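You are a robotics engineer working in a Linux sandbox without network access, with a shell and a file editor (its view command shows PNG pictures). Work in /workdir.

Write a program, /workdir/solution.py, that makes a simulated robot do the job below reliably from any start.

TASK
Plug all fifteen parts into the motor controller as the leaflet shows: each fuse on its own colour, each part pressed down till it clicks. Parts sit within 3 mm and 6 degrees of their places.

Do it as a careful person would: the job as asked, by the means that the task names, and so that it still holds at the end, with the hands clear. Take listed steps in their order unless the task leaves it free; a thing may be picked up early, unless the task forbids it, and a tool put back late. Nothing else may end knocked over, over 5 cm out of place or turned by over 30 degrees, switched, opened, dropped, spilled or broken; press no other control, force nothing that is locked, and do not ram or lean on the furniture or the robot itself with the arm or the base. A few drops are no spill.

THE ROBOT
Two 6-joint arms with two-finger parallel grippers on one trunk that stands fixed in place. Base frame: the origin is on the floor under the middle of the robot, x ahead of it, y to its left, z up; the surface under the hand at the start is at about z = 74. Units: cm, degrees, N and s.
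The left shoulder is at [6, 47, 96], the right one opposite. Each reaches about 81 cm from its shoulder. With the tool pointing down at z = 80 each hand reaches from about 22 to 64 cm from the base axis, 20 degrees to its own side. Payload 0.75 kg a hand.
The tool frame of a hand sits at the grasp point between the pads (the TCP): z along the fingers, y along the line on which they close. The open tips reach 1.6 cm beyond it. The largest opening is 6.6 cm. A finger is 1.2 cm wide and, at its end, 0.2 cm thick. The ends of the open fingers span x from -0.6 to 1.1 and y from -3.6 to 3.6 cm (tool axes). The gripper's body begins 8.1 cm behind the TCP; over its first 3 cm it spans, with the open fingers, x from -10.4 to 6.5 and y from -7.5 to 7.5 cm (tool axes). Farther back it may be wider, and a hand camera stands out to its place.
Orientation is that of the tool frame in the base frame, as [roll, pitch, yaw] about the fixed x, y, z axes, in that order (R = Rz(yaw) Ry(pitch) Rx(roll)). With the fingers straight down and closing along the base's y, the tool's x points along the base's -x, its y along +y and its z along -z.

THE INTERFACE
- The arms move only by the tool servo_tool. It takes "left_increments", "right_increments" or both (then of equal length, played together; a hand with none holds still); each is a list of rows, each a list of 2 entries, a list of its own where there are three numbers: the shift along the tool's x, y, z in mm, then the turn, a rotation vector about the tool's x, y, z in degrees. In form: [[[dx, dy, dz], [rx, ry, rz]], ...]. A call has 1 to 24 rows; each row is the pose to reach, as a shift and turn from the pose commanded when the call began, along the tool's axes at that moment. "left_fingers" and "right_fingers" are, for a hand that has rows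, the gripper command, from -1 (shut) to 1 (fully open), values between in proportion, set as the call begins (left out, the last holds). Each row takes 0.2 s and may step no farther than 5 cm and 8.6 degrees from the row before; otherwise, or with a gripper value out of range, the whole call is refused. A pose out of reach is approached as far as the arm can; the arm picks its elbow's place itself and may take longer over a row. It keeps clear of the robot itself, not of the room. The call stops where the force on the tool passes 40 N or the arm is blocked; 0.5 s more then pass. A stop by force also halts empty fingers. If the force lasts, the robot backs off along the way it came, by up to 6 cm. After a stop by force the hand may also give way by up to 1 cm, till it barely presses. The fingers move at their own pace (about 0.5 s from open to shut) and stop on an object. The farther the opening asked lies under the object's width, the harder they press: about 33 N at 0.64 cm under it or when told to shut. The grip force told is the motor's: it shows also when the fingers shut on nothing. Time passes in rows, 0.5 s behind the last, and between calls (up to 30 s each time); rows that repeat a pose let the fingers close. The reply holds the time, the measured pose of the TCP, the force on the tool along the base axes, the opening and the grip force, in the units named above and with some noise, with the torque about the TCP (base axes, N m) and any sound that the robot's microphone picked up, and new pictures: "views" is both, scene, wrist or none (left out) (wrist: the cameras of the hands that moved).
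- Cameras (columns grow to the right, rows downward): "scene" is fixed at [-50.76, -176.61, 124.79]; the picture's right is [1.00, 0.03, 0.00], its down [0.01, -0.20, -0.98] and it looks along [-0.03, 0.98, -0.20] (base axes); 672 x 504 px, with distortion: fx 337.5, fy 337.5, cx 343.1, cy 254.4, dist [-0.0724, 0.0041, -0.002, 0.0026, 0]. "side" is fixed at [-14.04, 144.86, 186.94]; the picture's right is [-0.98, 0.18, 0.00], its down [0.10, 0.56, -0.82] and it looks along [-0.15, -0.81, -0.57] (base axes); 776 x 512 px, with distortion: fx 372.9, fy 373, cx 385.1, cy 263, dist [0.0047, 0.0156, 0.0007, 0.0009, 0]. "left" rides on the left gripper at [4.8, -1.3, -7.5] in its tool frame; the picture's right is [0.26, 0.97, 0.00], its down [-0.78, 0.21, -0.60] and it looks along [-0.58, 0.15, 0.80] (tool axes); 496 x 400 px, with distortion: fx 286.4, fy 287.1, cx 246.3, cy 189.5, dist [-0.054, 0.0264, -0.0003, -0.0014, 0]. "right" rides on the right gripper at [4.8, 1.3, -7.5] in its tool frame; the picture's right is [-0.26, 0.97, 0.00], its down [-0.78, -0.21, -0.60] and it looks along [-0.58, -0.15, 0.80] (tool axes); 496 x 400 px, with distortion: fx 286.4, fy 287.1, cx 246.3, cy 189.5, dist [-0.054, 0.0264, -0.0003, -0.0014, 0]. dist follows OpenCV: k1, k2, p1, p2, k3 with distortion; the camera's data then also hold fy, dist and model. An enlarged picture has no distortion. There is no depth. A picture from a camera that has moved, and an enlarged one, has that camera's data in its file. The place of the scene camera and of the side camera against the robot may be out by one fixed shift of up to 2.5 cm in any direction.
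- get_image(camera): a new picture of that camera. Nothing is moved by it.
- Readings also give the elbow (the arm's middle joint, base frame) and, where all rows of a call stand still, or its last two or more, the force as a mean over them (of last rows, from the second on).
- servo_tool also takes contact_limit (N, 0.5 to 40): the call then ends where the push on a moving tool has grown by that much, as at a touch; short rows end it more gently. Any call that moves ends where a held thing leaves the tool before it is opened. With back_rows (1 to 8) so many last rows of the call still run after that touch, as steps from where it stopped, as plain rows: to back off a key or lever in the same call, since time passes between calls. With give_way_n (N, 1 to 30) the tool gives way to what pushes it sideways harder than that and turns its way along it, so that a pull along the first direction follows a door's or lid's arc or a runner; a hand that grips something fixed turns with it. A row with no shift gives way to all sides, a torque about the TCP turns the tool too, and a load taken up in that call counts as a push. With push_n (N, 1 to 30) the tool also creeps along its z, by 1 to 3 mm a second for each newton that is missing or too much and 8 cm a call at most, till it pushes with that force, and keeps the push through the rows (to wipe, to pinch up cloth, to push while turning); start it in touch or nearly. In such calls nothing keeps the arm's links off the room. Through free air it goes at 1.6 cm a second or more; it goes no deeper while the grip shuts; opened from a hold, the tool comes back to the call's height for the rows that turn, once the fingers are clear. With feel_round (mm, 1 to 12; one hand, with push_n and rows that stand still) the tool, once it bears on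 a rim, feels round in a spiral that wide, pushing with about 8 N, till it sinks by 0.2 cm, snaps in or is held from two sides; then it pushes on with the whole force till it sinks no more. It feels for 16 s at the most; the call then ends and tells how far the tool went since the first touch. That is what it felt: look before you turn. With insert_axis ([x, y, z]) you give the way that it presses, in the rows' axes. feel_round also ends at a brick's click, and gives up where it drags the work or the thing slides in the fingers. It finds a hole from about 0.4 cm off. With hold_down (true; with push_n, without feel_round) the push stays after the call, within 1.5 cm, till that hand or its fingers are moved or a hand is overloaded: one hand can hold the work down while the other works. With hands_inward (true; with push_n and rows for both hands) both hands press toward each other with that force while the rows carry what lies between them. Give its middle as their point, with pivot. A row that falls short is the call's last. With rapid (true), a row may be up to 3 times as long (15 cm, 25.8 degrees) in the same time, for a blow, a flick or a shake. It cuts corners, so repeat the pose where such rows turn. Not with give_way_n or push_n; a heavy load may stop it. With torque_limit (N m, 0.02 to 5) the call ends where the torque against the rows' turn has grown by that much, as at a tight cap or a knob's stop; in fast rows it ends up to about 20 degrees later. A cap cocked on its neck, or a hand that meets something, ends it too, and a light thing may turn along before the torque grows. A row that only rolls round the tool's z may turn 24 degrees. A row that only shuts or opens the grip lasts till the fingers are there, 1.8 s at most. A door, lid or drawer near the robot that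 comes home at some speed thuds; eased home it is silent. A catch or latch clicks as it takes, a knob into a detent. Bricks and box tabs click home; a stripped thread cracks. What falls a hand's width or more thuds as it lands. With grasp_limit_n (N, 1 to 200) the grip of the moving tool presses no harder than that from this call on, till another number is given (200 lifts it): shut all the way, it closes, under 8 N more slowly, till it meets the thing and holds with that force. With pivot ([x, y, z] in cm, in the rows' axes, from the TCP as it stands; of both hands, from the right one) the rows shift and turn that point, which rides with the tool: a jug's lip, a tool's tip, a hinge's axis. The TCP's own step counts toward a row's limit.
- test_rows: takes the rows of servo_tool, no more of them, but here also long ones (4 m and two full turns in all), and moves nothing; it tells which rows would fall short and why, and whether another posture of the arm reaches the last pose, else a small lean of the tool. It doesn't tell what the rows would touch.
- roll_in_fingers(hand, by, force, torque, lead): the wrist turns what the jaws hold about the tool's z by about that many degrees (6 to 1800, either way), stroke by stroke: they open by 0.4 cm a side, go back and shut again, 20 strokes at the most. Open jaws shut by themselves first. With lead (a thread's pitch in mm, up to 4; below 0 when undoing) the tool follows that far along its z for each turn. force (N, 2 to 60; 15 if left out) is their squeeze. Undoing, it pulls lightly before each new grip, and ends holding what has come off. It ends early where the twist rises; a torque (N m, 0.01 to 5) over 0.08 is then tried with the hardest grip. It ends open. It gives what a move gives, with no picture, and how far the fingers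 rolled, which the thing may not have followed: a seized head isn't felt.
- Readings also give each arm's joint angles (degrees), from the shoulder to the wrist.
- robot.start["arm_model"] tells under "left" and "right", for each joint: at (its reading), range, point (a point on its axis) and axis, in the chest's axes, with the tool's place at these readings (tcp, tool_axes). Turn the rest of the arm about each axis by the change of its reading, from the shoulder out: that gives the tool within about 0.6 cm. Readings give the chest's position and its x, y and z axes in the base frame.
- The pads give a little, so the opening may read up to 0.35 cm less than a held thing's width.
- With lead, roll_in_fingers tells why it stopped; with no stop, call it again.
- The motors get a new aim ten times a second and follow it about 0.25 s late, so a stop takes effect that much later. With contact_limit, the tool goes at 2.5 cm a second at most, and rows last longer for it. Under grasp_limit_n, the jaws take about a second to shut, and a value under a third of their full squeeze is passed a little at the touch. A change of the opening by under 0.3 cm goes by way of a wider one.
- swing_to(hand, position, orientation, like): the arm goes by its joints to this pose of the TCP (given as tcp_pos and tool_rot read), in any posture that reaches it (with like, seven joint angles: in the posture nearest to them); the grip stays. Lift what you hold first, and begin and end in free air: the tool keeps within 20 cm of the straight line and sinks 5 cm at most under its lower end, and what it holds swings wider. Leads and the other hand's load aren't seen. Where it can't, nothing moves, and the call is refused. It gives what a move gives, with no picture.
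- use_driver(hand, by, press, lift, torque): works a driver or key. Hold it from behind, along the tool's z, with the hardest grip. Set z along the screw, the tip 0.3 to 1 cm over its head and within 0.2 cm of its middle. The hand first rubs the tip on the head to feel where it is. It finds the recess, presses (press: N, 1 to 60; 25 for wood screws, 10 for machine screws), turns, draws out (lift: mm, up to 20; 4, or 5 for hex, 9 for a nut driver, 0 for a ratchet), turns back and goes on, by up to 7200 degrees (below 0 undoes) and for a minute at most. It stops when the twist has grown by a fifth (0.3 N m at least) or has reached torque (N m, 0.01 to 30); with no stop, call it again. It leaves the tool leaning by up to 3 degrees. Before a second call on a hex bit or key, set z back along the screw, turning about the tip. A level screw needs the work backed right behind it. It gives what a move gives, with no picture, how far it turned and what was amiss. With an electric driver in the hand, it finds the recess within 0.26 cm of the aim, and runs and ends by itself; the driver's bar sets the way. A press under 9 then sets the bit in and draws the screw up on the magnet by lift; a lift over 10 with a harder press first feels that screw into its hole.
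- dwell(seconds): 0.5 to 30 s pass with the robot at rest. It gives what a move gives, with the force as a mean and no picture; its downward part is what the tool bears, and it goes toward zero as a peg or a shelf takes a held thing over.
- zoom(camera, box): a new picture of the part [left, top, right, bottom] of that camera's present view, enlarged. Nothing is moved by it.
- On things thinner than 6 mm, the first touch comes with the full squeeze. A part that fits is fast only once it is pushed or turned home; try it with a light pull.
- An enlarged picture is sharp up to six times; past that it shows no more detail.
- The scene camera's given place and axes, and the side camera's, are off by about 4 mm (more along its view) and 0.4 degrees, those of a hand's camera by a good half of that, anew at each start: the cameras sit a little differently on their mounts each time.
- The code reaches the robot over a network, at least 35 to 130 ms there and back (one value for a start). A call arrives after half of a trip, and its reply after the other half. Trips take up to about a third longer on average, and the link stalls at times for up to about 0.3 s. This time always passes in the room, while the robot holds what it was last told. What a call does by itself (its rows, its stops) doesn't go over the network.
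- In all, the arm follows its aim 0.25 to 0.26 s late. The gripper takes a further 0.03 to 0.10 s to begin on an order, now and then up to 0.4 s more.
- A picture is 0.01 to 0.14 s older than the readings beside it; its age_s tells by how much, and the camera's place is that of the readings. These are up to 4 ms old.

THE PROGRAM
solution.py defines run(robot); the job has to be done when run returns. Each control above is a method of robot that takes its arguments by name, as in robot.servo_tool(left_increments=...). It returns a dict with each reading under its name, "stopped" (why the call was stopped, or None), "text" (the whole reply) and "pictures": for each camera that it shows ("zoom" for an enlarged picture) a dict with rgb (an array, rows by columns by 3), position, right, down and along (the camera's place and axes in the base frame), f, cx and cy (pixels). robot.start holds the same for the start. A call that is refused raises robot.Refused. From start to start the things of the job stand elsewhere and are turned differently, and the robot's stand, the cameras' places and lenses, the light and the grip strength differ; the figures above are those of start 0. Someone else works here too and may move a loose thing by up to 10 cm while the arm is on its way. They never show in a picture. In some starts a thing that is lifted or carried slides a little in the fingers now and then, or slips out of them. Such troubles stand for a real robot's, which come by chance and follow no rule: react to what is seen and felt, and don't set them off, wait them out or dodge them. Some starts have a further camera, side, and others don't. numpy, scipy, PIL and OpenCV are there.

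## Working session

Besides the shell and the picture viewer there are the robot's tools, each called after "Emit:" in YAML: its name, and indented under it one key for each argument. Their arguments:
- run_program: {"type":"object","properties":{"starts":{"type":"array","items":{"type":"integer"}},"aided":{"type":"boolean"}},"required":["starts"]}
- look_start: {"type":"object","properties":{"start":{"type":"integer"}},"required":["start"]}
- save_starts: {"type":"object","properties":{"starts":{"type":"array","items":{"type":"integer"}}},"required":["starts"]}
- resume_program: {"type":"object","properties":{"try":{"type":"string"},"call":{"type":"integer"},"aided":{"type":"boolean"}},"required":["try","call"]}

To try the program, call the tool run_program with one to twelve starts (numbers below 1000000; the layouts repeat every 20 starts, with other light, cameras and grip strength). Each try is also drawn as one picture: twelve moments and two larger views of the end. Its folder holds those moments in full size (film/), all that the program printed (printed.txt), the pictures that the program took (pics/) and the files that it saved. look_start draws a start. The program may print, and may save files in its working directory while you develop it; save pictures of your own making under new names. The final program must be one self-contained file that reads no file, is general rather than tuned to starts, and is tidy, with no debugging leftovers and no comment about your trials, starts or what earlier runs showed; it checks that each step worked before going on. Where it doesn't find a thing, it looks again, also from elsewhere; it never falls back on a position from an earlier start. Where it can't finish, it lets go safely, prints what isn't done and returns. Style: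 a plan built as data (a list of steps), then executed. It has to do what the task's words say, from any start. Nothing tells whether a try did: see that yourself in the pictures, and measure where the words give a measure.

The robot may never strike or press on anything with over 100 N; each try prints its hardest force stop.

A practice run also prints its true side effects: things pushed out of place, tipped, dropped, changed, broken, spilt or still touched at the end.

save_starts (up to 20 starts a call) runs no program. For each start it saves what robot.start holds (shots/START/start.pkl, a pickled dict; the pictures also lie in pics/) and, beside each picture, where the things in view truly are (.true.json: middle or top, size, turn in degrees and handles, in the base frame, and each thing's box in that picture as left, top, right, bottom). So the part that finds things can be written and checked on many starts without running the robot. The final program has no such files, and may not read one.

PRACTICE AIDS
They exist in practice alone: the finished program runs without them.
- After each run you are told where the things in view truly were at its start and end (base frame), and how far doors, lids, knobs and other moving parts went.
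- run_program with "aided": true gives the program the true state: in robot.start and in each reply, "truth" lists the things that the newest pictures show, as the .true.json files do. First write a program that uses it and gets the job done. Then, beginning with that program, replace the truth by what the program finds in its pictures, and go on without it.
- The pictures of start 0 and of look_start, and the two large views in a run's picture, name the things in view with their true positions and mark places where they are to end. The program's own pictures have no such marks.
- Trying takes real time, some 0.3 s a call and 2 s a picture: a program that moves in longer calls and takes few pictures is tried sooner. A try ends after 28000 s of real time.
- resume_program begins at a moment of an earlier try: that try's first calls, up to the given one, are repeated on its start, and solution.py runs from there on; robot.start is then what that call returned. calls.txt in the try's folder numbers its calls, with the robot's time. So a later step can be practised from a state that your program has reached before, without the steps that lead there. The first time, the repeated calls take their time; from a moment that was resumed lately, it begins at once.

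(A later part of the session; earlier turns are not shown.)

```bash
cd /workdir; python3 -c "
import json,glob,pickle,collections
A=collections.defaultdict(list)
for s in range(20):
    T={}
    for f in glob.glob(f'shots/{s}/pics/*.true.json'):
        j=json.load(open(f))
        for t in j['things']:
            T[json.dumps({k:v for k,v in t.items() if k!='box'})]=1
    for k in T: A[k].append(s)
    d=pickle.load(open(f'shots/{s}/start.pkl','rb'))
    print(s,d['left_tool_rot'],d['right_tool_rot'],d['left_joint angles'],d['right_joint angles'], list(d['pictures']))
    for c in ('left','right'):
        p=d['pictures'][c]; print('    ',c,p['rgb'].shape,p['f'],p['fy'],p['cx'],p['cy'],p['dist'],p['model'])
for k in sorted(A): print(k,A[k])
"
python3 -c "
from PIL import Image
for name,rng in (('a',range(0,10)),('b',range(10,20))):
  W=Image.new('RGB',(496*4,400*5))
  for i,s in enumerate(rng):
    for j,c in enumerate(('left','right')):
        W.paste(Image.open(f'/workdir/shots/{s}/pics/000_{c}.png').resize((496,400)),((i%2*2+j)*496,i//2*400))
  W.save(f'/tmp/m{name}.png')
"
```

```text
0 [179.2, -0.6, 179.7] [-179.3, -0.4, -179.8] [60.8, 19.2, 0.0, 59.4, 0.1, 102.4, 60.5] [50.7, 9.2, 0.0, 75.5, -0.1, 96.1, 50.4] ['scene', 'right', 'left', 'side']
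     left (400, 496, 3) 286.4 287.1 246.3 189.5 [-0.054   0.0264 -0.0003 -0.0014  0.    ] radial
     right (400, 496, 3) 286.4 287.1 246.3 189.5 [-0.054   0.0264 -0.0003 -0.0014  0.    ] radial
1 [-179.1, -1.4, -179.9] [178.9, -1.2, 179.9] [-38.5, 1.9, 0.0, 94.2, -0.1, 85.6, -38.4] [-47.5, 2.1, 0.0, 95.1, -0.2, 84.5, -47.4] ['scene', 'right', 'left', 'side']
     left (400, 496, 3) 286.4 287.1 246.3 189.5 [-0.054   0.0264 -0.0003 -0.0014  0.    ] radial
     right (400, 496, 3) 286.4 287.1 246.3 189.5 [-0.054   0.0264 -0.0003 -0.0014  0.    ] radial
2 [-179.4, -0.7, -179.8] [-179.4, -0.7, -179.9] [-38.6, 22.3, 0.0, 71.6, 0.0, 87.0, -38.4] [39.9, 4.6, 0.0, 81.2, 0.0, 95.1, 39.7] ['scene', 'right', 'left', 'side']
     left (400, 496, 3) 286.4 287.1 246.3 189.5 [-0.054   0.0264 -0.0003 -0.0014  0.    ] radial
     right (400, 496, 3) 286.4 287.1 246.3 189.5 [-0.054   0.0264 -0.0003 -0.0014  0.    ] radial
3 [179.2, -0.5, 179.7] [-179.5, -0.5, -179.8] [53.6, 24.0, 0.0, 62.9, 0.0, 94.0, 53.2] [50.4, 7.8, 0.0, 82.1, 0.1, 90.8, 50.2] ['scene', 'right', 'left', 'side']
     left (400, 496, 3) 286.4 287.1 246.3 189.5 [-0.054   0.0264 -0.0003 -0.0014  0.    ] radial
     right (400, 496, 3) 286.4 287.1 246.3 189.5 [-0.054   0.0264 -0.0003 -0.0014  0.    ] radial
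4 [179.4, -0.7, 179.8] [-179.5, -0.6, -179.8] [44.8, 23.8, 0.0, 75.6, 0.1, 81.6, 44.5] [41.8, 11.7, 0.0, 82.8, 0.1, 86.4, 41.5] ['scene', 'right', 'left', 'side']
     left (400, 496, 3) 286.4 287.1 246.3 189.5 [-0.054   0.0264 -0.0003 -0.0014  0.    ] radial
     right (400, 496, 3) 286.4 287.1 246.3 189.5 [-0.054   0.0264 -0.0003 -0.0014  0.    ] radial
5 [179.3, -0.6, 179.7] [178.9, -1.1, 179.8] [51.3, 13.1, 0.0, 78.2, 0.0, 89.5, 51.0] [-47.4, 1.7, 0.0, 88.2, -0.1, 91.6, -47.3] ['scene', 'right', 'left', 'side']
     left (400, 496, 3) 286.4 287.1 246.3 189.5 [-0.054   0.0264 -0.0003 -0.0014  0.    ] radial
     right (400, 496, 3) 286.4 287.1 246.3 189.5 [-0.054   0.0264 -0.0003 -0.0014  0.    ] radial
6 [179.3, -0.7, 179.7] [178.8, -1.2, 179.9] [53.1, 22.5, 0.0, 61.5, 0.2, 96.9, 52.8] [-47.4, 2.4, 0.0, 97.4, -0.1, 81.9, -47.4] ['scene', 'right', 'left', 'side']
     left (400, 496, 3) 286.4 287.1 246.3 189.5 [-0.054   0.0264 -0.0003 -0.0014  0.    ] radial
     right (400, 496, 3) 286.4 287.1 246.3 189.5 [-0.054   0.0264 -0.0003 -0.0014  0.    ] radial
7 [-179.1, -1.3, -179.8] [-179.4, -0.6, -179.8] [-38.5, 1.8, 0.0, 89.2, -0.1, 90.7, -38.3] [41.8, 11.8, 0.0, 84.8, 0.0, 84.3, 41.5] ['scene', 'right', 'left', 'side']
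     left (400, 496, 3) 286.4 287.1 246.3 189.5 [-0.054   0.0264 -0.0003 -0.0014  0.    ] radial
     right (400, 496, 3) 286.4 287.1 246.3 189.5 [-0.054   0.0264 -0.0003 -0.0014  0.    ] radial
8 [-179.0, -1.2, -179.9] [-179.5, -0.5, -179.8] [-38.4, 1.8, 0.0, 89.3, 0.0, 90.5, -38.3] [50.2, 6.3, 0.0, 82.6, 0.1, 91.8, 49.9] ['scene', 'right', 'left', 'side']
     left (400, 496, 3) 286.4 287.1 246.3 189.5 [-0.054   0.0264 -0.0003 -0.0014  0.    ] radial
     right (400, 496, 3) 286.4 287.1 246.3 189.5 [-0.054   0.0264 -0.0003 -0.0014  0.    ] radial
9 [179.3, -0.5, 179.6] [-179.4, -0.7, -179.9] [61.2, 22.9, 0.0, 53.5, 0.2, 104.5, 60.8] [40.9, 8.1, 0.0, 82.3, 0.0, 90.6, 40.7] ['scene', 'right', 'left', 'side']
     left (400, 496, 3) 286.4 287.1 246.3 189.5 [-0.054   0.0264 -0.0003 -0.0014  0.    ] radial
     right (400, 496, 3) 286.4 287.1 246.3 189.5 [-0.054   0.0264 -0.0003 -0.0014  0.    ] radial
10 [-179.0, -1.2, -179.9] [178.9, -1.3, 179.9] [-38.5, 1.8, 0.0, 93.5, 0.0, 86.3, -38.4] [-47.5, 2.4, 0.0, 97.5, -0.2, 81.8, -47.4] ['scene', 'right', 'left', 'side']
     left (400, 496, 3) 286.4 287.1 246.3 189.5 [-0.054   0.0264 -0.0003 -0.0014  0.    ] radial
     right (400, 496, 3) 286.4 287.1 246.3 189.5 [-0.054   0.0264 -0.0003 -0.0014  0.    ] radial
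11 [-179.0, -1.3, -179.9] [-179.5, -0.5, -179.8] [-38.5, 1.8, 0.0, 90.1, 0.0, 89.8, -38.4] [50.3, 8.1, 0.0, 73.4, 0.1, 99.3, 50.1] ['scene', 'right', 'left', 'side']
     left (400, 496, 3) 286.4 287.1 246.3 189.5 [-0.054   0.0264 -0.0003 -0.0014  0.    ] radial
     right (400, 496, 3) 286.4 287.1 246.3 189.5 [-0.054   0.0264 -0.0003 -0.0014  0.    ] radial
12 [-179.5, -0.7, -179.8] [-179.5, -0.7, -179.7] [-38.5, 23.0, 0.0, 77.9, 0.0, 80.0, -38.3] [40.4, 6.3, 0.0, 85.4, 0.1, 89.2, 40.0] ['scene', 'right', 'left', 'side']
     left (400, 496, 3) 286.4 287.1 246.3 189.5 [-0.054   0.0264 -0.0003 -0.0014  0.    ] radial
     right (400, 496, 3) 286.4 287.1 246.3 189.5 [-0.054   0.0264 -0.0003 -0.0014  0.    ] radial
13 [179.4, -0.6, 179.7] [-179.5, -0.5, -179.7] [54.0, 26.2, 0.0, 65.3, 0.2, 89.4, 53.7] [41.7, 11.1, 0.0, 82.3, 0.0, 87.4, 41.3] ['scene', 'right', 'left', 'side']
     left (400, 496, 3) 286.4 287.1 246.3 189.5 [-0.054   0.0264 -0.0003 -0.0014  0.    ] radial
     right (400, 496, 3) 286.4 287.1 246.3 189.5 [-0.054   0.0264 -0.0003 -0.0014  0.    ] radial
14 [179.2, -0.4, 179.8] [-179.3, -0.4, -179.8] [61.4, 22.2, 0.0, 58.1, 0.0, 100.7, 61.1] [50.8, 10.2, 0.0, 75.4, -0.1, 95.2, 50.6] ['scene', 'right', 'left', 'side']
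     left (400, 496, 3) 286.4 287.1 246.3 189.5 [-0.054   0.0264 -0.0003 -0.0014  0.    ] radial
     right (400, 496, 3) 286.4 287.1 246.3 189.5 [-0.054   0.0264 -0.0003 -0.0014  0.    ] radial
15 [179.3, -0.5, 179.8] [-179.6, -0.6, -180.0] [51.4, 14.0, 0.0, 71.8, 0.0, 95.1, 51.2] [39.8, 3.9, 0.0, 90.9, 0.0, 86.0, 39.8] ['scene', 'right', 'left', 'side']
     left (400, 496, 3) 286.4 287.1 246.3 189.5 [-0.054   0.0264 -0.0003 -0.0014  0.    ] radial
     right (400, 496, 3) 286.4 287.1 246.3 189.5 [-0.054   0.0264 -0.0003 -0.0014  0.    ] radial
16 [179.3, -0.5, 179.7] [-179.4, -0.5, -179.9] [53.7, 25.1, 0.0, 58.8, 0.1, 97.0, 53.4] [41.6, 10.5, 0.0, 80.0, -0.1, 90.4, 41.4] ['scene', 'right', 'left', 'side']
     left (400, 496, 3) 286.4 287.1 246.3 189.5 [-0.054   0.0264 -0.0003 -0.0014  0.    ] radial
     right (400, 496, 3) 286.4 287.1 246.3 189.5 [-0.054   0.0264 -0.0003 -0.0014  0.    ] radial
17 [179.2, -0.6, 179.7] [-179.3, -0.4, -179.8] [53.7, 25.0, 0.0, 60.0, 0.1, 96.0, 53.4] [50.2, 6.0, 0.0, 79.4, -0.1, 95.5, 49.9] ['scene', 'right', 'left', 'side']
     left (400, 496, 3) 286.4 287.1 246.3 189.5 [-0.054   0.0264 -0.0003 -0.0014  0.    ] radial
     right (400, 496, 3) 286.4 287.1 246.3 189.5 [-0.054   0.0264 -0.0003 -0.0014  0.    ] radial
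18 [179.3, -0.5, 179.8] [-179.6, -0.8, -179.9] [53.8, 25.0, 0.0, 67.5, 0.1, 88.4, 53.5] [40.2, 5.5, 0.0, 83.1, 0.2, 92.3, 40.1] ['scene', 'right', 'left', 'side']
     left (400, 496, 3) 286.4 287.1 246.3 189.5 [-0.054   0.0264 -0.0003 -0.0014  0.    ] radial
     right (400, 496, 3) 286.4 287.1 246.3 189.5 [-0.054   0.0264 -0.0003 -0.0014  0.    ] radial
19 [179.2, -0.5, 179.7] [-179.3, -0.5, -179.8] [51.9, 16.1, 0.0, 69.6, 0.0, 95.3, 51.6] [50.5, 7.9, 0.0, 78.3, -0.1, 94.7, 50.2] ['scene', 'right', 'left', 'side']
     left (400, 496, 3) 286.4 287.1 246.3 189.5 [-0.054   0.0264 -0.0003 -0.0014  0.    ] radial
     right (400, 496, 3) 286.4 287.1 246.3 189.5 [-0.054   0.0264 -0.0003 -0.0014  0.    ] radial
{"name": "black patch lead", "centre": [44.8, -44.3, 74.3], "corners": [[40.7, -47.4, 74.2], [51.9, -48.8, 74.6], [51.9, -39.8, 74.6], [40.7, -41.2, 74.2]], "top_z": 74.6} [9, 12, 15]
{"name": "black patch lead", "centre": [44.9, -44.3, 74.3], "corners": [[40.7, -47.4, 74.2], [51.9, -48.8, 74.6], [51.9, -39.8, 74.6], [40.7, -41.2, 74.2]], "top_z": 74.6} [10]
{"name": "black patch plug", "centre": [54.9, -48.8, 74.6], "size": [1.2, 1.2, 6.1], "yaw": -90.0, "tilt": 90, "foot_top_z": [74.0, 75.2]} [10]
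{"name": "blue fuse", "centre": [56.0, -27.9, 76.2], "size": [0.5, 1.9, 2.0], "yaw": -90.0, "tilt": 0, "foot_top_z": [75.2, 77.2]} [0, 2, 3, 4, 7, 8, 9, 11, 12, 13, 14, 15, 16, 17, 18, 19]
{"name": "carrier handle", "centre": [66.5, 59.5, 81.1], "size": [7.2, 0.7, 11.8], "yaw": -90.0, "tilt": 0, "foot_top_z": [75.2, 87.0]} [1, 2, 8, 10, 11, 12]
{"name": "controller kit board", "centre": [56.0, -0.5, 75.0], "size": [60.0, 30.0, 2.0], "yaw": -90.0, "tilt": 0, "foot_top_z": [74.0, 76.0]} [5, 6]
{"name": "controller main board", "centre": [55.0, -0.5, 76.7], "size": [25.0, 17.0, 3.4], "yaw": -90.0, "tilt": 0, "foot_top_z": [75.0, 78.4]} [0, 3, 4, 5, 6, 8, 11, 13, 14, 16, 17, 18, 19]
{"name": "cup carrier", "centre": [52.5, 59.5, 76.9], "size": [16.4, 16.4, 3.7], "yaw": -90.0, "tilt": 0, "foot_top_z": [75.0, 78.7]} [1, 2, 7, 8, 10, 11, 12]
{"name": "cup practice board", "centre": [56.0, 61.0, 75.5], "size": [59.0, 30.0, 3.0], "yaw": -90.0, "tilt": 0, "foot_top_z": [74.0, 77.0]} [1, 2, 8, 10, 11, 12]
{"name": "display module", "centre": [63.0, 24.5, 76.2], "size": [4.6, 2.6, 2.0], "yaw": -90.0, "tilt": 0, "foot_top_z": [75.2, 77.2]} [0, 1, 2, 3, 4, 5, 6, 7, 8, 9, 10, 11, 12, 13, 14, 15, 16, 17, 18, 19]
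{"name": "driver module", "centre": [56.0, 16.3, 76.4], "size": [2.1, 1.6, 2.2], "yaw": -90.0, "tilt": 0, "foot_top_z": [75.2, 77.5]} [0, 3, 4, 5, 6, 7, 9, 10, 13, 14, 15, 16, 17, 18, 19]
{"name": "driver module", "centre": [56.0, 21.6, 76.4], "size": [2.1, 1.6, 2.2], "yaw": -90.0, "tilt": 0, "foot_top_z": [75.2, 77.5]} [0, 3, 4, 5, 6, 7, 9, 13, 14, 15, 16, 17, 18, 19]
{"name": "driver module", "centre": [56.0, 26.9, 76.4], "size": [2.1, 1.6, 2.2], "yaw": -90.0, "tilt": 0, "foot_top_z": [75.2, 77.5]} [0, 3, 4, 5, 6, 7, 9, 10, 13, 14, 15, 16, 17, 18, 19]
{"name": "encoder knob", "centre": [49.0, -17.3, 76.8], "size": [2.0, 2.0, 1.6], "yaw": -90.0, "tilt": 0, "foot_top_z": [76.0, 77.6]} [0, 1, 2, 3, 4, 6, 7, 8, 9, 11, 12, 13, 14, 15, 16, 17, 18, 19]
{"name": "encoder knob", "centre": [63.0, 17.0, 76.8], "size": [2.0, 2.0, 1.6], "yaw": -90.0, "tilt": 0, "foot_top_z": [76.0, 77.6]} [0, 1, 2, 3, 4, 5, 6, 7, 9, 10, 13, 14, 15, 16, 17, 18, 19]
{"name": "plug-in relay", "centre": [49.0, 17.5, 77.3], "size": [2.7, 2.1, 4.2], "yaw": -90.0, "tilt": 0, "foot_top_z": [75.2, 79.4]} [0, 1, 2, 3, 4, 5, 6, 7, 8, 9, 10, 11, 12, 13, 14, 15, 16, 17, 18, 19]
{"name": "plug-in relay", "centre": [49.0, 25.0, 77.3], "size": [2.7, 2.1, 4.2], "yaw": -90.0, "tilt": 0, "foot_top_z": [75.2, 79.4]} [0, 1, 2, 3, 4, 5, 6, 7, 8, 9, 10, 11, 12, 13, 14, 15, 16, 17, 18, 19]
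{"name": "processor module", "centre": [49.0, -24.2, 76.1], "size": [4.9, 2.2, 1.8], "yaw": -90.0, "tilt": 0, "foot_top_z": [75.2, 77.0]} [10]
{"name": "processor module", "centre": [49.0, -24.3, 76.1], "size": [4.9, 2.2, 1.8], "yaw": -90.0, "tilt": 0, "foot_top_z": [75.2, 77.0]} [0, 1, 2, 3, 4, 5, 6, 7, 8, 9, 11, 12, 13, 14, 15, 16, 17, 18, 19]
{"name": "red fuse", "centre": [56.0, -22.6, 76.2], "size": [0.5, 1.9, 2.0], "yaw": -90.0, "tilt": 0, "foot_top_z": [75.2, 77.2]} [0, 2, 3, 4, 7, 8, 9, 11, 12, 13, 14, 15, 16, 17, 18, 19]
{"name": "red patch lead", "centre": [44.8, -58.8, 74.3], "corners": [[40.7, -61.9, 74.2], [51.9, -63.3, 74.6], [51.9, -54.3, 74.6], [40.7, -55.7, 74.2]], "top_z": 74.6} [1, 5, 6]
{"name": "red patch lead", "centre": [44.9, -58.8, 74.3], "corners": [[40.7, -61.9, 74.2], [51.9, -63.3, 74.6], [51.9, -54.3, 74.6], [40.7, -55.7, 74.2]], "top_z": 74.6} [10]
{"name": "red patch plug", "centre": [54.9, -54.3, 74.6], "size": [1.2, 1.2, 6.1], "yaw": -90.0, "tilt": 90, "foot_top_z": [74.0, 75.2]} [1, 5]
{"name": "red patch plug", "centre": [54.9, -63.3, 74.6], "size": [1.2, 1.2, 6.1], "yaw": -90.0, "tilt": 90, "foot_top_z": [74.0, 75.2]} [1, 5, 6, 10]
{"name": "small black lid", "centre": [46.8, 35.4, 75.8], "size": [6.2, 6.2, 1.5], "yaw": -90.0, "tilt": 0, "foot_top_z": [75.0, 76.5]} [5]
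{"name": "small black lid", "centre": [47.5, 44.7, 75.8], "size": [6.2, 6.2, 1.5], "yaw": -90.0, "tilt": 0, "foot_top_z": [75.0, 76.5]} [1, 2, 5, 8, 10, 11, 12]
{"name": "small black lid", "centre": [58.5, 35.6, 75.8], "size": [6.2, 6.2, 1.5], "yaw": -90.0, "tilt": 0, "foot_top_z": [75.0, 76.5]} [5]
{"name": "small black lid", "centre": [59.0, 45.0, 75.8], "size": [6.2, 6.2, 1.5], "yaw": -90.0, "tilt": 0, "foot_top_z": [75.0, 76.5]} [10]
{"name": "terminal plug", "centre": [63.0, -17.3, 76.5], "size": [2.1, 1.2, 2.4], "yaw": -90.0, "tilt": 0, "foot_top_z": [75.2, 77.7]} [0, 1, 2, 3, 4, 6, 7, 8, 9, 11, 12, 13, 14, 15, 16, 17, 18, 19]
{"name": "terminal plug", "centre": [63.0, -22.6, 76.5], "size": [2.1, 1.2, 2.4], "yaw": -90.0, "tilt": 0, "foot_top_z": [75.2, 77.7]} [0, 1, 2, 3, 4, 6, 7, 8, 9, 11, 12, 13, 14, 15, 16, 17, 18, 19]
{"name": "terminal plug", "centre": [63.0, -27.9, 76.5], "size": [2.1, 1.2, 2.4], "yaw": -90.0, "tilt": 0, "foot_top_z": [75.2, 77.7]} [0, 1, 2, 3, 4, 6, 7, 8, 9, 11, 12, 13, 14, 15, 16, 17, 18, 19]
{"name": "yellow fuse", "centre": [56.0, -17.3, 76.2], "size": [0.5, 1.9, 2.0], "yaw": -90.0, "tilt": 0, "foot_top_z": [75.2, 77.2]} [0, 2, 3, 4, 7, 8, 9, 11, 12, 13, 14, 15, 16, 17, 18, 19]
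```

View /tmp/ma.png

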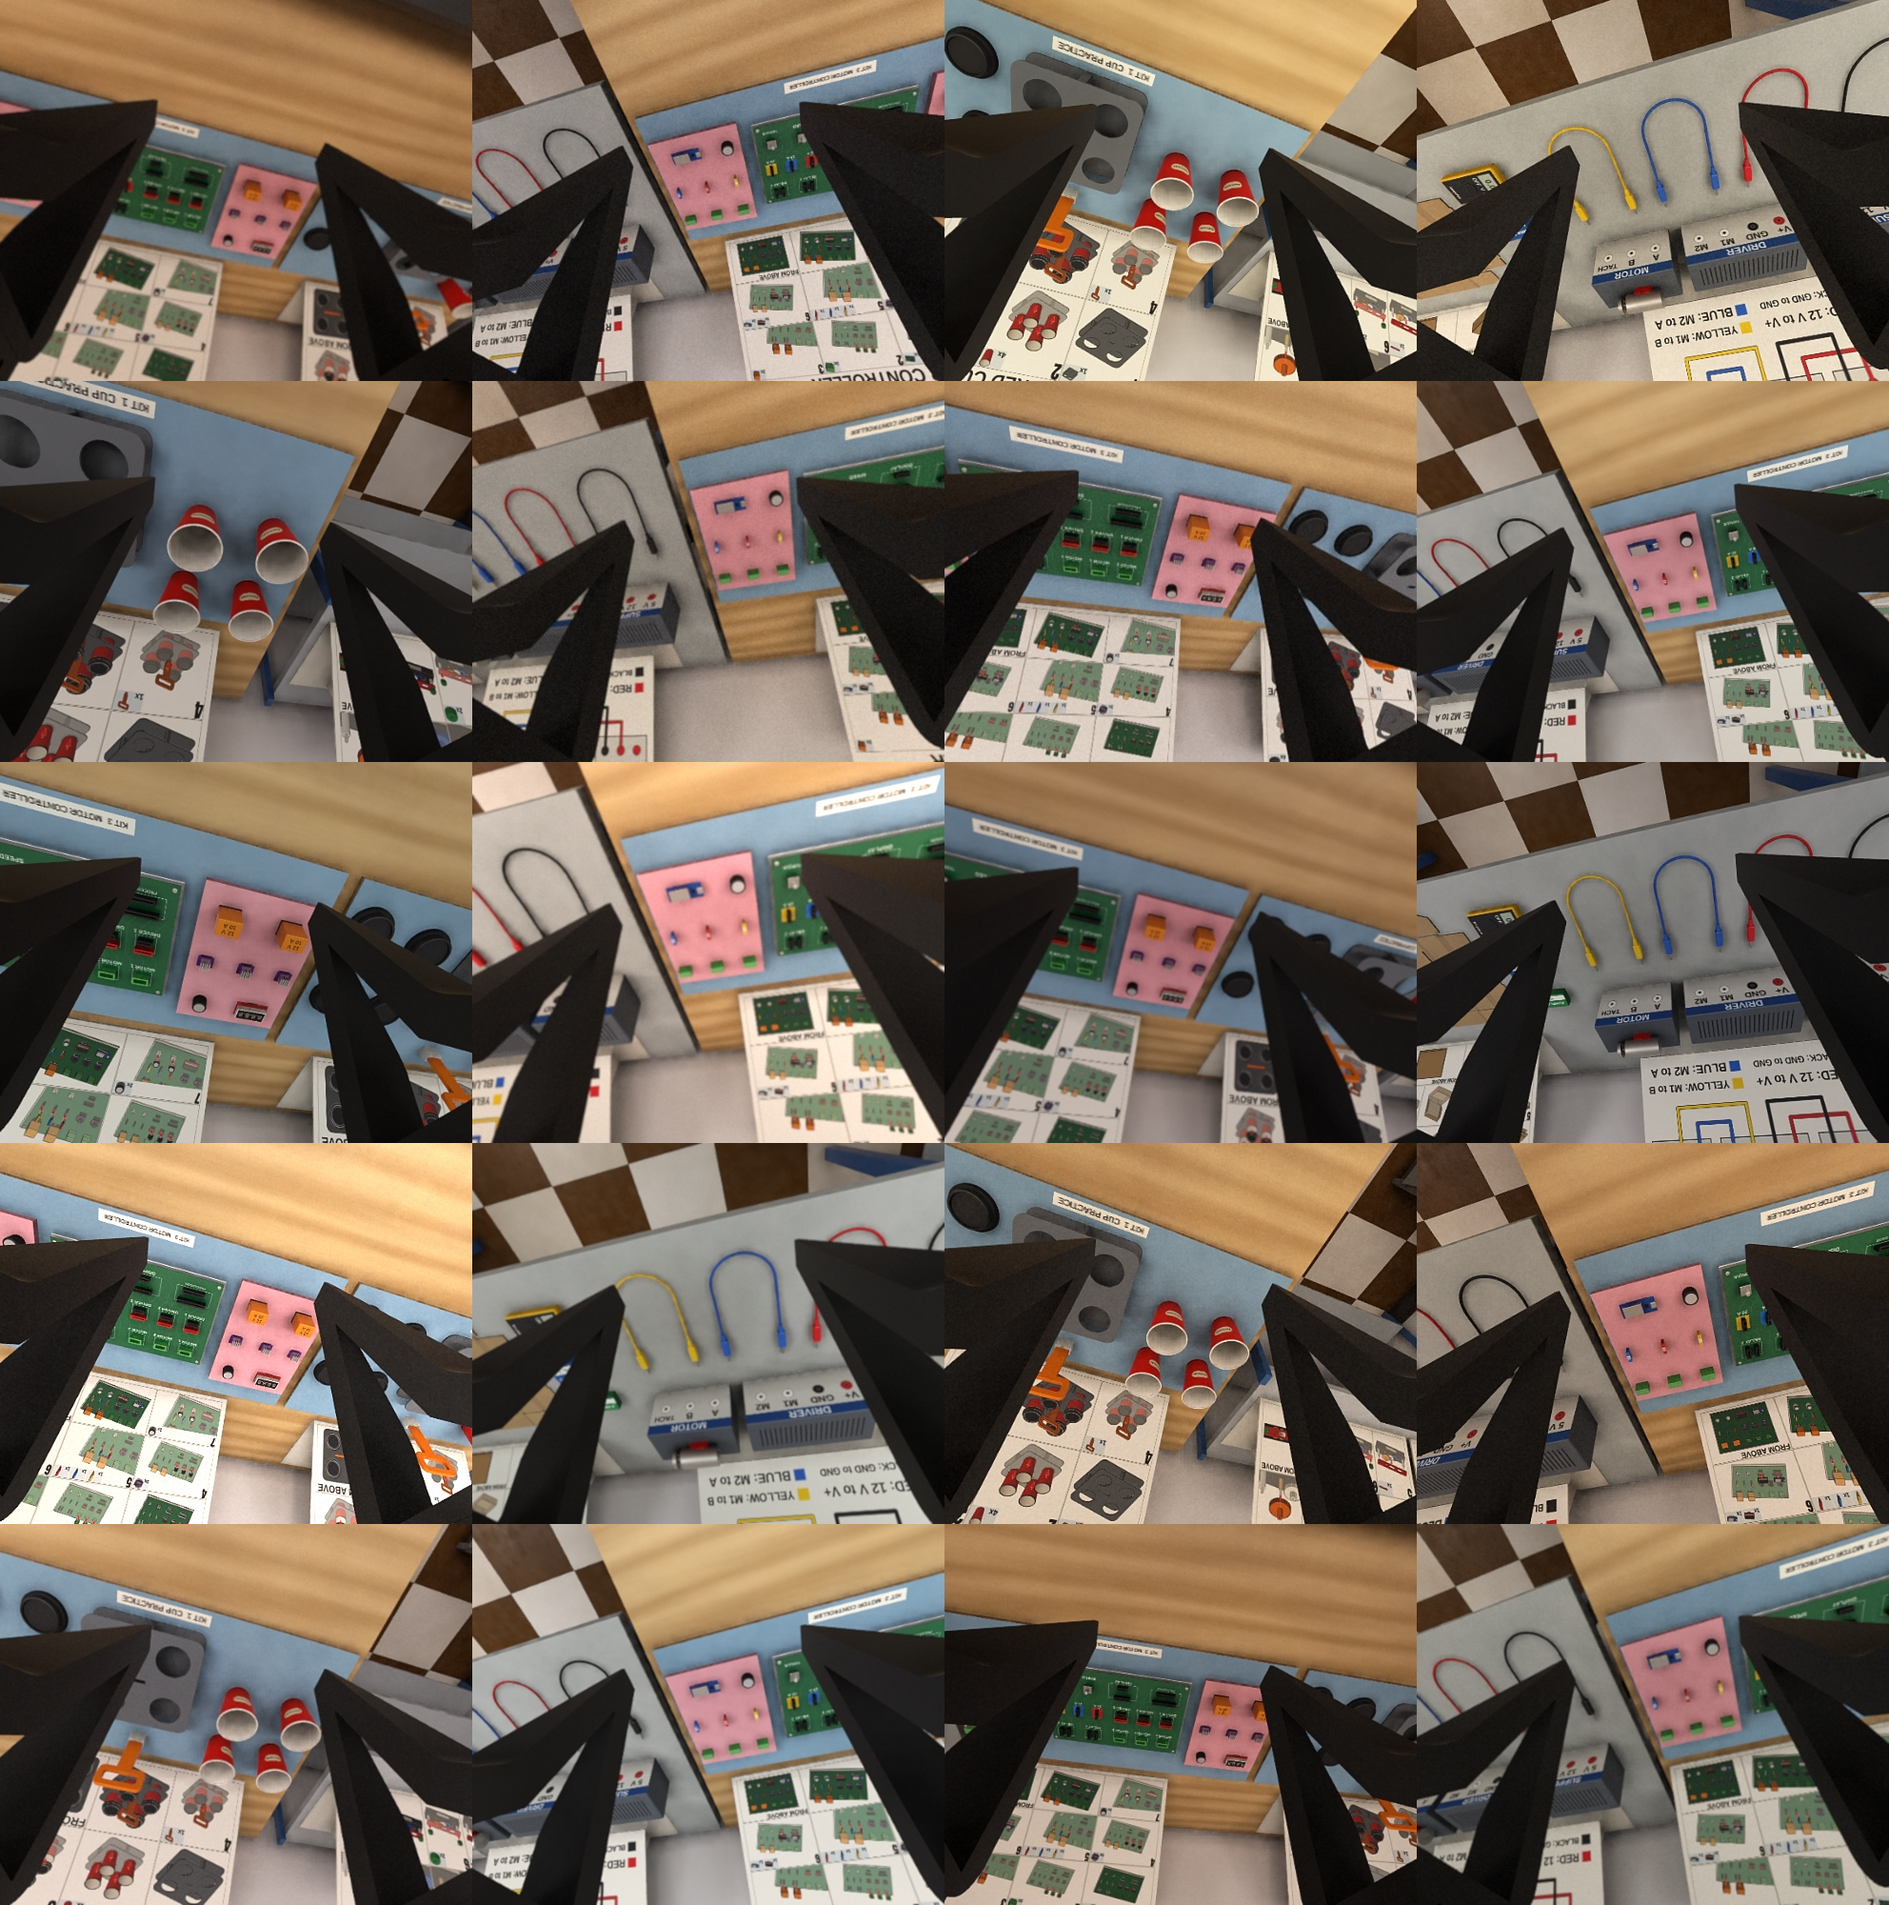

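Emit:
look_start:
  start: 9

```text
t: 0.0
left_tcp_pos: [28.12, 6.63, 108.41]
left_tool_rot: [179.3, -0.5, 179.6]
left_wrist_force: [-0.2, 0.6, -0.1]
left_wrist_torque: [0.01, -0.05, 0.03]
left_opening: 6.6
left_grip_force: 0.1
left_joint angles: [61.2, 22.9, 0.0, 53.5, 0.2, 104.5, 60.8]
left_elbow: [14.31, 32.01, 121.3]
right_tcp_pos: [36.11, -20.98, 104.68]
right_tool_rot: [-179.4, -0.7, -179.9]
right_wrist_force: [0.1, 0.1, -0.1]
right_wrist_torque: [-0.04, 0.04, 0.01]
right_opening: 6.6
right_grip_force: 0.1
right_joint angles: [40.9, 8.1, 0.0, 82.3, 0.0, 90.6, 40.7]
right_elbow: [13.6, -40.41, 124.9]
chest position: [0.0, 0.01, 96.0]
chest axes: [[1.0, -0.0004, 0.0], [0.0004, 1.0, 0.0], [0.0, 0.0, 1.0]]
pictures: runs/002_start9/pics/000_scene.png, runs/002_start9/pics/000_right.png, runs/002_start9/pics/000_left.png, runs/002_start9/pics/000_side.png
```

View /workdir/runs/002_start9/pics/000_left.png

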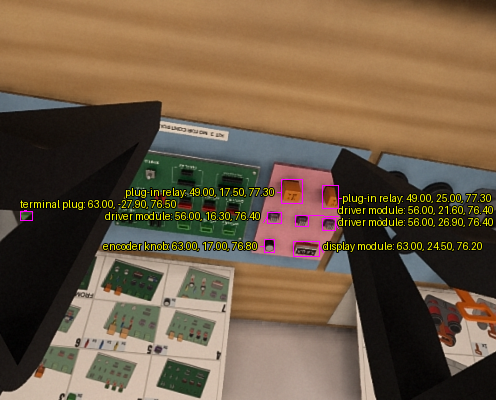

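```bash
mkdir -p /workdir/dev; cd /workdir; cat > dev/base0.py <<'EOF'
import numpy as np, pickle, time, os
from scipy.spatial.transform import Rotation as Rot
DOWN = Rot.from_euler('xyz',[180,0,180],degrees=True).as_matrix()
LOG=[]
class Bot:
    def __init__(s, robot):
        s.r=robot; s.last=robot.start; s.n=0
    def call(s, name, **k):
        t0=time.time()
        rep=getattr(s.r,name)(**k)
        s.n+=1
        if 'left_tcp_pos' in rep: s.last=rep
        LOG.append((name,k,rep))
        return rep
    def pose(s,h):
        return np.array(s.last[h+'_tcp_pos'],float), Rot.from_euler('xyz',s.last[h+'_tool_rot'],degrees=True).as_matrix()
    def rows(s,h,dp,dR,step=3.0,astep=6.0):
        p,R=s.pose(h)
        d=R.T@np.asarray(dp,float)*10; rv=R.T@Rot.from_matrix(dR).as_rotvec(degrees=True)
        n=int(max(1,np.ceil(np.linalg.norm(d)/10/step),np.ceil(np.linalg.norm(rv)/astep)))
        return [[list(map(float,d*i/n)),list(map(float,rv*i/n))] for i in range(1,n+1)]
    def goto(s,h,p1,R1=DOWN,it=2,**k):
        for i in range(it):
            while True:
                p,R=s.pose(h)
                rows=s.rows(h,np.array(p1)-p,R1@R.T)
                more=len(rows)>22
                rows=rows[:22]; rows+= [rows[-1]]*2
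                rep=s.call('servo_tool',**{h+'_increments':rows},**k)
                s.show(h,rep)
                if not more or rep['stopped']: break
        return rep
    def show(s,h,rep,tag=''):
        print(s.n,tag,h,'t',rep['t'],rep[h+'_tcp_pos'],rep[h+'_tool_rot'],'F',rep[h+'_wrist_force'],'op',rep[h+'_opening'],rep[h+'_grip_force'],rep['stopped'] or '', rep.get('sound',''))
def dump():
    pickle.dump(LOG,open('log.pkl','wb'))
def RR(roll=0,pitch=0,yaw=0):
    return Rot.from_euler('xyz',[roll,pitch,yaw],degrees=True).as_matrix()@DOWN
EOF
cat dev/base0.py - > solution.py <<'EOF'
def run(robot):
    b=Bot(robot)
    print(os.getcwd())
    b.goto('right',[40,-35,100])
    b.goto('left',[50,3,102],RR(0,-35,-10))
    rep=b.call('get_image',camera='left'); print(rep['text'], rep.keys())
    for box in ([124,100,372,300],[150,0,350,160],[150,200,350,360]):
        rep=b.call('zoom',camera='left',box=box); print(rep['text'], rep.keys(), {k:(v if k!='rgb' else v.shape) for k,v in rep['pictures']['zoom'].items()})
    b.goto('left',[48,-3,92],RR(0,20,-10))
    rep=b.call('get_image',camera='left')
    for box in ([0,0,496,400],[150,50,350,210],[150,170,350,330]):
        rep=b.call('zoom',camera='left',box=box)
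    b.goto('left',[50,20,88],RR(0,10,-10))
    rep=b.call('get_image',camera='left')
    for box in ([0,0,496,400],[150,50,350,210],[150,170,350,330]):
        rep=b.call('zoom',camera='left',box=box)
    b.goto('right',[50,-21,88],RR(0,10,10))
    rep=b.call('get_image',camera='right')
    for box in ([0,0,496,400],[150,50,350,210],[150,170,350,330]):
        rep=b.call('zoom',camera='right',box=box)
    print(rep)
    dump()
EOF
```

```text
(no output)
```

Emit:
run_program:
  starts: [0]
  aided: true

```text
start 0: the program ran to its end; ended at 18 s after 26 calls; force stops 0; side effects: none; picture: runs/003_start0/film.png
truly, at the start (base frame, cm): processor module middle [49.0, -24.3, 76.1], turned -90.0 degrees; display module middle [63.0, 24.5, 76.2], turned -90.0 degrees; driver module middle [56.0, 26.9, 76.4], turned -90.0 degrees; driver module middle [56.0, 21.6, 76.4], turned -90.0 degrees; driver module middle [56.0, 16.3, 76.4], turned -90.0 degrees; terminal plug middle [63.0, -17.3, 76.5], turned -90.0 degrees; terminal plug middle [63.0, -22.6, 76.5], turned -90.0 degrees; terminal plug middle [63.0, -27.9, 76.5], turned -90.0 degrees; plug-in relay middle [49.0, 25.0, 77.3], turned -90.0 degrees; plug-in relay middle [49.0, 17.5, 77.3], turned -90.0 degrees; red fuse middle [56.0, -22.6, 76.2], turned -90.0 degrees; blue fuse middle [56.0, -27.9, 76.2], turned -90.0 degrees; yellow fuse middle [56.0, -17.3, 76.2], turned -90.0 degrees; encoder knob middle [63.0, 17.0, 76.8], turned -90.0 degrees; encoder knob middle [49.0, -17.3, 76.8], turned -90.0 degrees; controller main board middle [55.0, -0.5, 76.7], turned -90.0 degrees
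truly, at the end (base frame, cm): processor module middle [49.0, -24.3, 76.1], turned -90.0 degrees; display module middle [63.0, 24.5, 76.2], turned -90.0 degrees; driver module middle [56.0, 26.9, 76.4], turned -90.0 degrees; driver module middle [56.0, 21.6, 76.4], turned -90.0 degrees; driver module middle [56.0, 16.3, 76.4], turned -90.0 degrees; terminal plug middle [63.0, -17.3, 76.5], turned -90.0 degrees; terminal plug middle [63.0, -22.6, 76.5], turned -90.0 degrees; terminal plug middle [63.0, -27.9, 76.5], turned -90.0 degrees; plug-in relay middle [49.0, 25.0, 77.3], turned -90.0 degrees; plug-in relay middle [49.0, 17.5, 77.3], turned -90.0 degrees; red fuse middle [56.0, -22.6, 76.2], turned -90.0 degrees; blue fuse middle [56.0, -27.9, 76.2], turned -90.0 degrees; yellow fuse middle [56.0, -17.3, 76.2], turned -90.0 degrees; encoder knob middle [63.0, 17.0, 76.8], turned -90.0 degrees; encoder knob middle [49.0, -17.3, 76.8], turned -90.0 degrees; small black lid middle [46.8, 35.4, 75.8], turned -90.0 degrees
erminal plug', 'centre': [63.0, -27.9, 76.5], 'size': [2.1, 1.2, 2.4], 'yaw': -90.0, 'tilt': 0, 'foot_top_z': [75.2, 77.7]}, {'name': 'plug-in relay', 'centre': [49.0, 25.0, 77.3], 'size': [2.7, 2.1, 4.2], 'yaw': -90.0, 'tilt': 0, 'foot_top_z': [75.2, 79.4]}, {'name': 'plug-in relay', 'centre': [49.0, 17.5, 77.3], 'size': [2.7, 2.1, 4.2], 'yaw': -90.0, 'tilt': 0, 'foot_top_z': [75.2, 79.4]}, {'name': 'red fuse', 'centre': [56.0, -22.6, 76.2], 'size': [0.5, 1.9, 2.0], 'yaw': -90.0, 'tilt': 0, 'foot_top_z': [75.2, 77.2]}, {'name': 'blue fuse', 'centre': [56.0, -27.9, 76.2], 'size': [0.5, 1.9, 2.0], 'yaw': -90.0, 'tilt': 0, 'foot_top_z': [75.2, 77.2]}, {'name': 'yellow fuse', 'centre': [56.0, -17.3, 76.2], 'size': [0.5, 1.9, 2.0], 'yaw': -90.0, 'tilt':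 0, 'foot_top_z': [75.2, 77.2]}, {'name': 'encoder knob', 'centre': [63.0, 17.0, 76.8], 'size': [2.0, 2.0, 1.6], 'yaw': -90.0, 'tilt': 0, 'foot_top_z': [76.0, 77.6]}, {'name': 'encoder knob', 'centre': [49.0, -17.3, 76.8], 'size': [2.0, 2.0, 1.6], 'yaw': -90.0, 'tilt': 0, 'foot_top_z': [76.0, 77.6]}, {'name': 'small black lid', 'centre': [46.8, 35.4, 75.8], 'size': [6.2, 6.2, 1.5], 'yaw': -90.0, 'tilt': 0, 'foot_top_z': [75.0, 76.5]}], 'pictures': {'zoom': {'position': array([ 46.58, -20.26,  96.16]), 'right': array([ 0.0808,  0.9956, -0.049 ]), 'down': array([ 0.8907, -0.0501,  0.4519]), 'along': array([ 0.4474, -0.0802, -0.8908]), 'f': 695.3, 'cx': 238.0, 'cy': 47.5, 'age_s': 0.095, 'rgb': array([[[ 14,  12,  13],
        [ 21,  16,  15],
        [ 19,  15,  13],
        ...,
        [ 64,  79,  90],
        [ 69,  82,  94],
        [ 68,  82,  96]],

       [[ 17,  12,  14],
        [ 22,  16,  15],
        [ 22,  17,  14],
        ...,
        [ 67,  81,  93],
        [ 69,  83,  94],
        [ 67,  80,  94]],

       [[ 23,  19,  20],
        [ 21,  16,  17],
        [ 19,  15,  11],
        ...,
        [ 66,  80,  89],
        [ 69,  83,  90],
        [ 69,  80,  91]],

       ...,

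       [[116, 110, 109],
        [116, 109, 108],
        [116, 110, 108],
        ...,
        [ 21,  35,  24],
        [ 26,  38,  27],
        [ 20,  33,  22]],

       [[116, 110, 109],
        [117, 112, 110],
        [119, 114, 110],
        ...,
        [ 24,  35,  26],
        [ 26,  38,  29],
        [ 22,  35,  23]],

       [[111, 108, 102],
        [116, 110, 105],
        [119, 115, 110],
        ...,
        [ 26,  36,  26],
        [ 21,  34,  23],
        [ 25,  38,  26]]], shape=(394, 496, 3), dtype=uint8)}}}
```

```bash
cd /workdir/runs/003_start0; ls -R . | head -80; cut -c1-600 printed.txt | head -70; cat calls.txt | cut -c1-200
```

```text
.:
calls.txt
film
film.png
log.pkl
pics
printed.txt
solution.py

./film:
00_0s.png
01_0s.png
02_6s.png
03_6s.png
04_6s.png
05_13s.png
06_13s.png
07_18s.png
08_18s.png
09_18s.png
10_18s.png
11_18s.png

./pics:
000_left.json
000_left.png
000_right.json
000_right.png
000_scene.json
000_scene.png
000_side.json
000_side.png
006_left.json
006_left.png
007_zoom.json
007_zoom.png
008_zoom.json
008_zoom.png
009_zoom.json
009_zoom.png
012_left.json
012_left.png
013_zoom.json
013_zoom.png
014_zoom.json
014_zoom.png
015_zoom.json
015_zoom.png
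019_left.json
019_left.png
020_zoom.json
020_zoom.png
021_zoom.json
021_zoom.png
022_zoom.json
022_zoom.png
025_right.json
025_right.png
027_zoom.json
027_zoom.png
028_zoom.json
028_zoom.png
029_zoom.json
029_zoom.png
/workdir/runs/003_start0
1  right t 2.6 [40.03, -34.79, 99.8] [179.7, -0.6, 179.9] F [8.4, 3.1, 3.0] op 6.59 0.1  
2  right t 3.8 [40.06, -35.0, 99.75] [-180.0, -0.2, 180.0] F [11.5, 3.9, 2.2] op 6.59 0.0  
3  left t 6.3 [49.76, 3.07, 101.99] [-179.8, 34.4, 170.3] F [-10.0, 13.1, -2.9] op 6.59 0.0  
4  left t 7.5 [49.99, 3.01, 102.01] [179.7, 35.0, 169.6] F [-13.1, 16.1, -4.7] op 6.59 0.0  
taken dict_keys(['stopped', 'text', 'taken', 'truth', 'pictures'])
1.94 times; it has an f, cx and cy of its own dict_keys(['stopped', 'text', '1.94 times; it has an f, cx and cy of its own', 'truth', 'pictures']) {'position': array([ 41.69,   3.21, 105.41]), 'right': array([-0.0338,  0.989 , -0.1444]), 'down': array([0.3253, 0.1475, 0.934 ]), 'along': array([ 0.9451, -0.0154, -0.3266]), 'f': 556.9, 'cx': 243.8, 'cy': 176.0, 'age_s': 0.103, 'rgb': (394, 496, 3)}
2.40 times; it has an f, cx and cy of its own dict_keys(['stopped', 'text', '2.40 times; it has an f, cx and cy of its own', 'truth', 'pictures']) {'position': array([ 41.69,   3.21, 105.41]), 'right': array([-0.0338,  0.989 , -0.1444]), 'down': array([0.3252, 0.1475, 0.9341]), 'along': array([ 0.9451, -0.0154, -0.3266]), 'f': 688.2, 'cx': 238.0, 'cy': 464.9, 'age_s': 0.106, 'rgb': (394, 496, 3)}
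2.41 times; it has an f, cx and cy of its own dict_keys(['stopped', 'text', '2.41 times; it has an f, cx and cy of its own', 'truth', 'pictures']) {'position': array([ 41.69,   3.21, 105.41]), 'right': array([-0.0337,  0.989 , -0.1444]), 'down': array([0.3252, 0.1475, 0.9341]), 'along': array([ 0.9451, -0.0154, -0.3266]), 'f': 690.8, 'cx': 238.0, 'cy': -25.4, 'age_s': 0.109, 'rgb': (394, 496, 3)}
9  left t 9.0 [49.61, 1.8, 100.03] [180.0, 24.5, 170.0] F [-6.4, 8.3, -1.4] op 6.59 0.0  
10  left t 9.8 [49.56, 1.75, 100.0] [-179.8, 24.3, 170.0] F [-3.8, 3.8, 0.8] op 6.59 0.0  
15  left t 12.7 [50.29, 19.89, 88.41] [-179.6, -9.2, 170.3] F [1.1, -0.3, 3.0] op 6.59 0.0  
16  left t 13.9 [49.89, 20.11, 87.76] [180.0, -10.7, 169.7] F [-9.9, 6.2, 1.2] op 6.59 0.1  
21  right t 16.6 [50.1, -21.26, 88.58] [-179.8, -9.3, -170.2] F [-15.4, -9.6, -0.9] op 6.59 0.1  
22  right t 17.7 [50.1, -21.07, 88.04] [-179.8, -10.1, -170.0] F [-16.9, -8.5, -0.3] op 6.59 0.2  
{'stopped': None, 'text': '2.43 times; it has an f, cx and cy of its own', '2.43 times; it has an f, cx and cy of its own': '', 'truth': [{'name': 'processor module', 'centre': [49.0, -24.3, 76.1], 'size': [4.9, 2.2, 1.8], 'yaw': -90.0, 'tilt': 0, 'foot_top_z': [75.2, 77.0]}, {'name': 'display module', 'centre': [63.0, 24.5, 76.2], 'size': [4.6, 2.6, 2.0], 'yaw': -90.0, 'tilt': 0, 'foot_top_z': [75.2, 77.2]}, {'name': 'driver module', 'centre': [56.0, 26.9, 76.4], 'size': [2.1, 1.6, 2.2], 'yaw': -90.0, 'tilt': 0, 'foot_top_z': [75.2, 77.5]}, {'name': 'driver module', 'centre': [56.0, 21.6, 76.
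        [ 21,  16,  15],
        [ 19,  15,  13],
        ...,
        [ 64,  79,  90],
        [ 69,  82,  94],
        [ 68,  82,  96]],

       [[ 17,  12,  14],
        [ 22,  16,  15],
        [ 22,  17,  14],
        ...,
        [ 67,  81,  93],
        [ 69,  83,  94],
        [ 67,  80,  94]],

       [[ 23,  19,  20],
        [ 21,  16,  17],
        [ 19,  15,  11],
        ...,
        [ 66,  80,  89],
        [ 69,  83,  90],
        [ 69,  80,  91]],

       ...,

       [[116, 110, 109],
        [116, 109, 108],
        [116, 110, 108],
        ...,
        [ 21,  35,  24],
        [ 26,  38,  27],
        [ 20,  33,  22]],

       [[116, 110, 109],
        [117, 112, 110],
        [119, 114, 110],
        ...,
        [ 24,  35,  26],
        [ 26,  38,  29],
        [ 22,  35,  23]],

       [[111, 108, 102],
        [116, 110, 105],
        [119, 115, 110],
        ...,
        [ 26,  36,  26],
        [ 21,  34,  23],
        [ 25,  38,  26]]], shape=(394, 496, 3), dtype=uint8)}}}
1 2.6 s servo_tool
2 3.8 s servo_tool
3 6.3 s servo_tool
4 7.5 s servo_tool
5 7.6 s get_image
6 7.7 s zoom
7 7.7 s zoom
8 7.8 s zoom
9 9.0 s servo_tool
10 9.8 s servo_tool
11 9.8 s get_image
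12 9.9 s zoom
13 10.0 s zoom
14 10.1 s zoom
15 12.7 s servo_tool
16 13.9 s servo_tool
17 14.0 s get_image
18 14.0 s zoom
19 14.1 s zoom
20 14.2 s zoom
21 16.6 s servo_tool
22 17.7 s servo_tool
23 17.8 s get_image
24 17.9 s zoom
25 17.9 s zoom
26 18.0 s zoom
```

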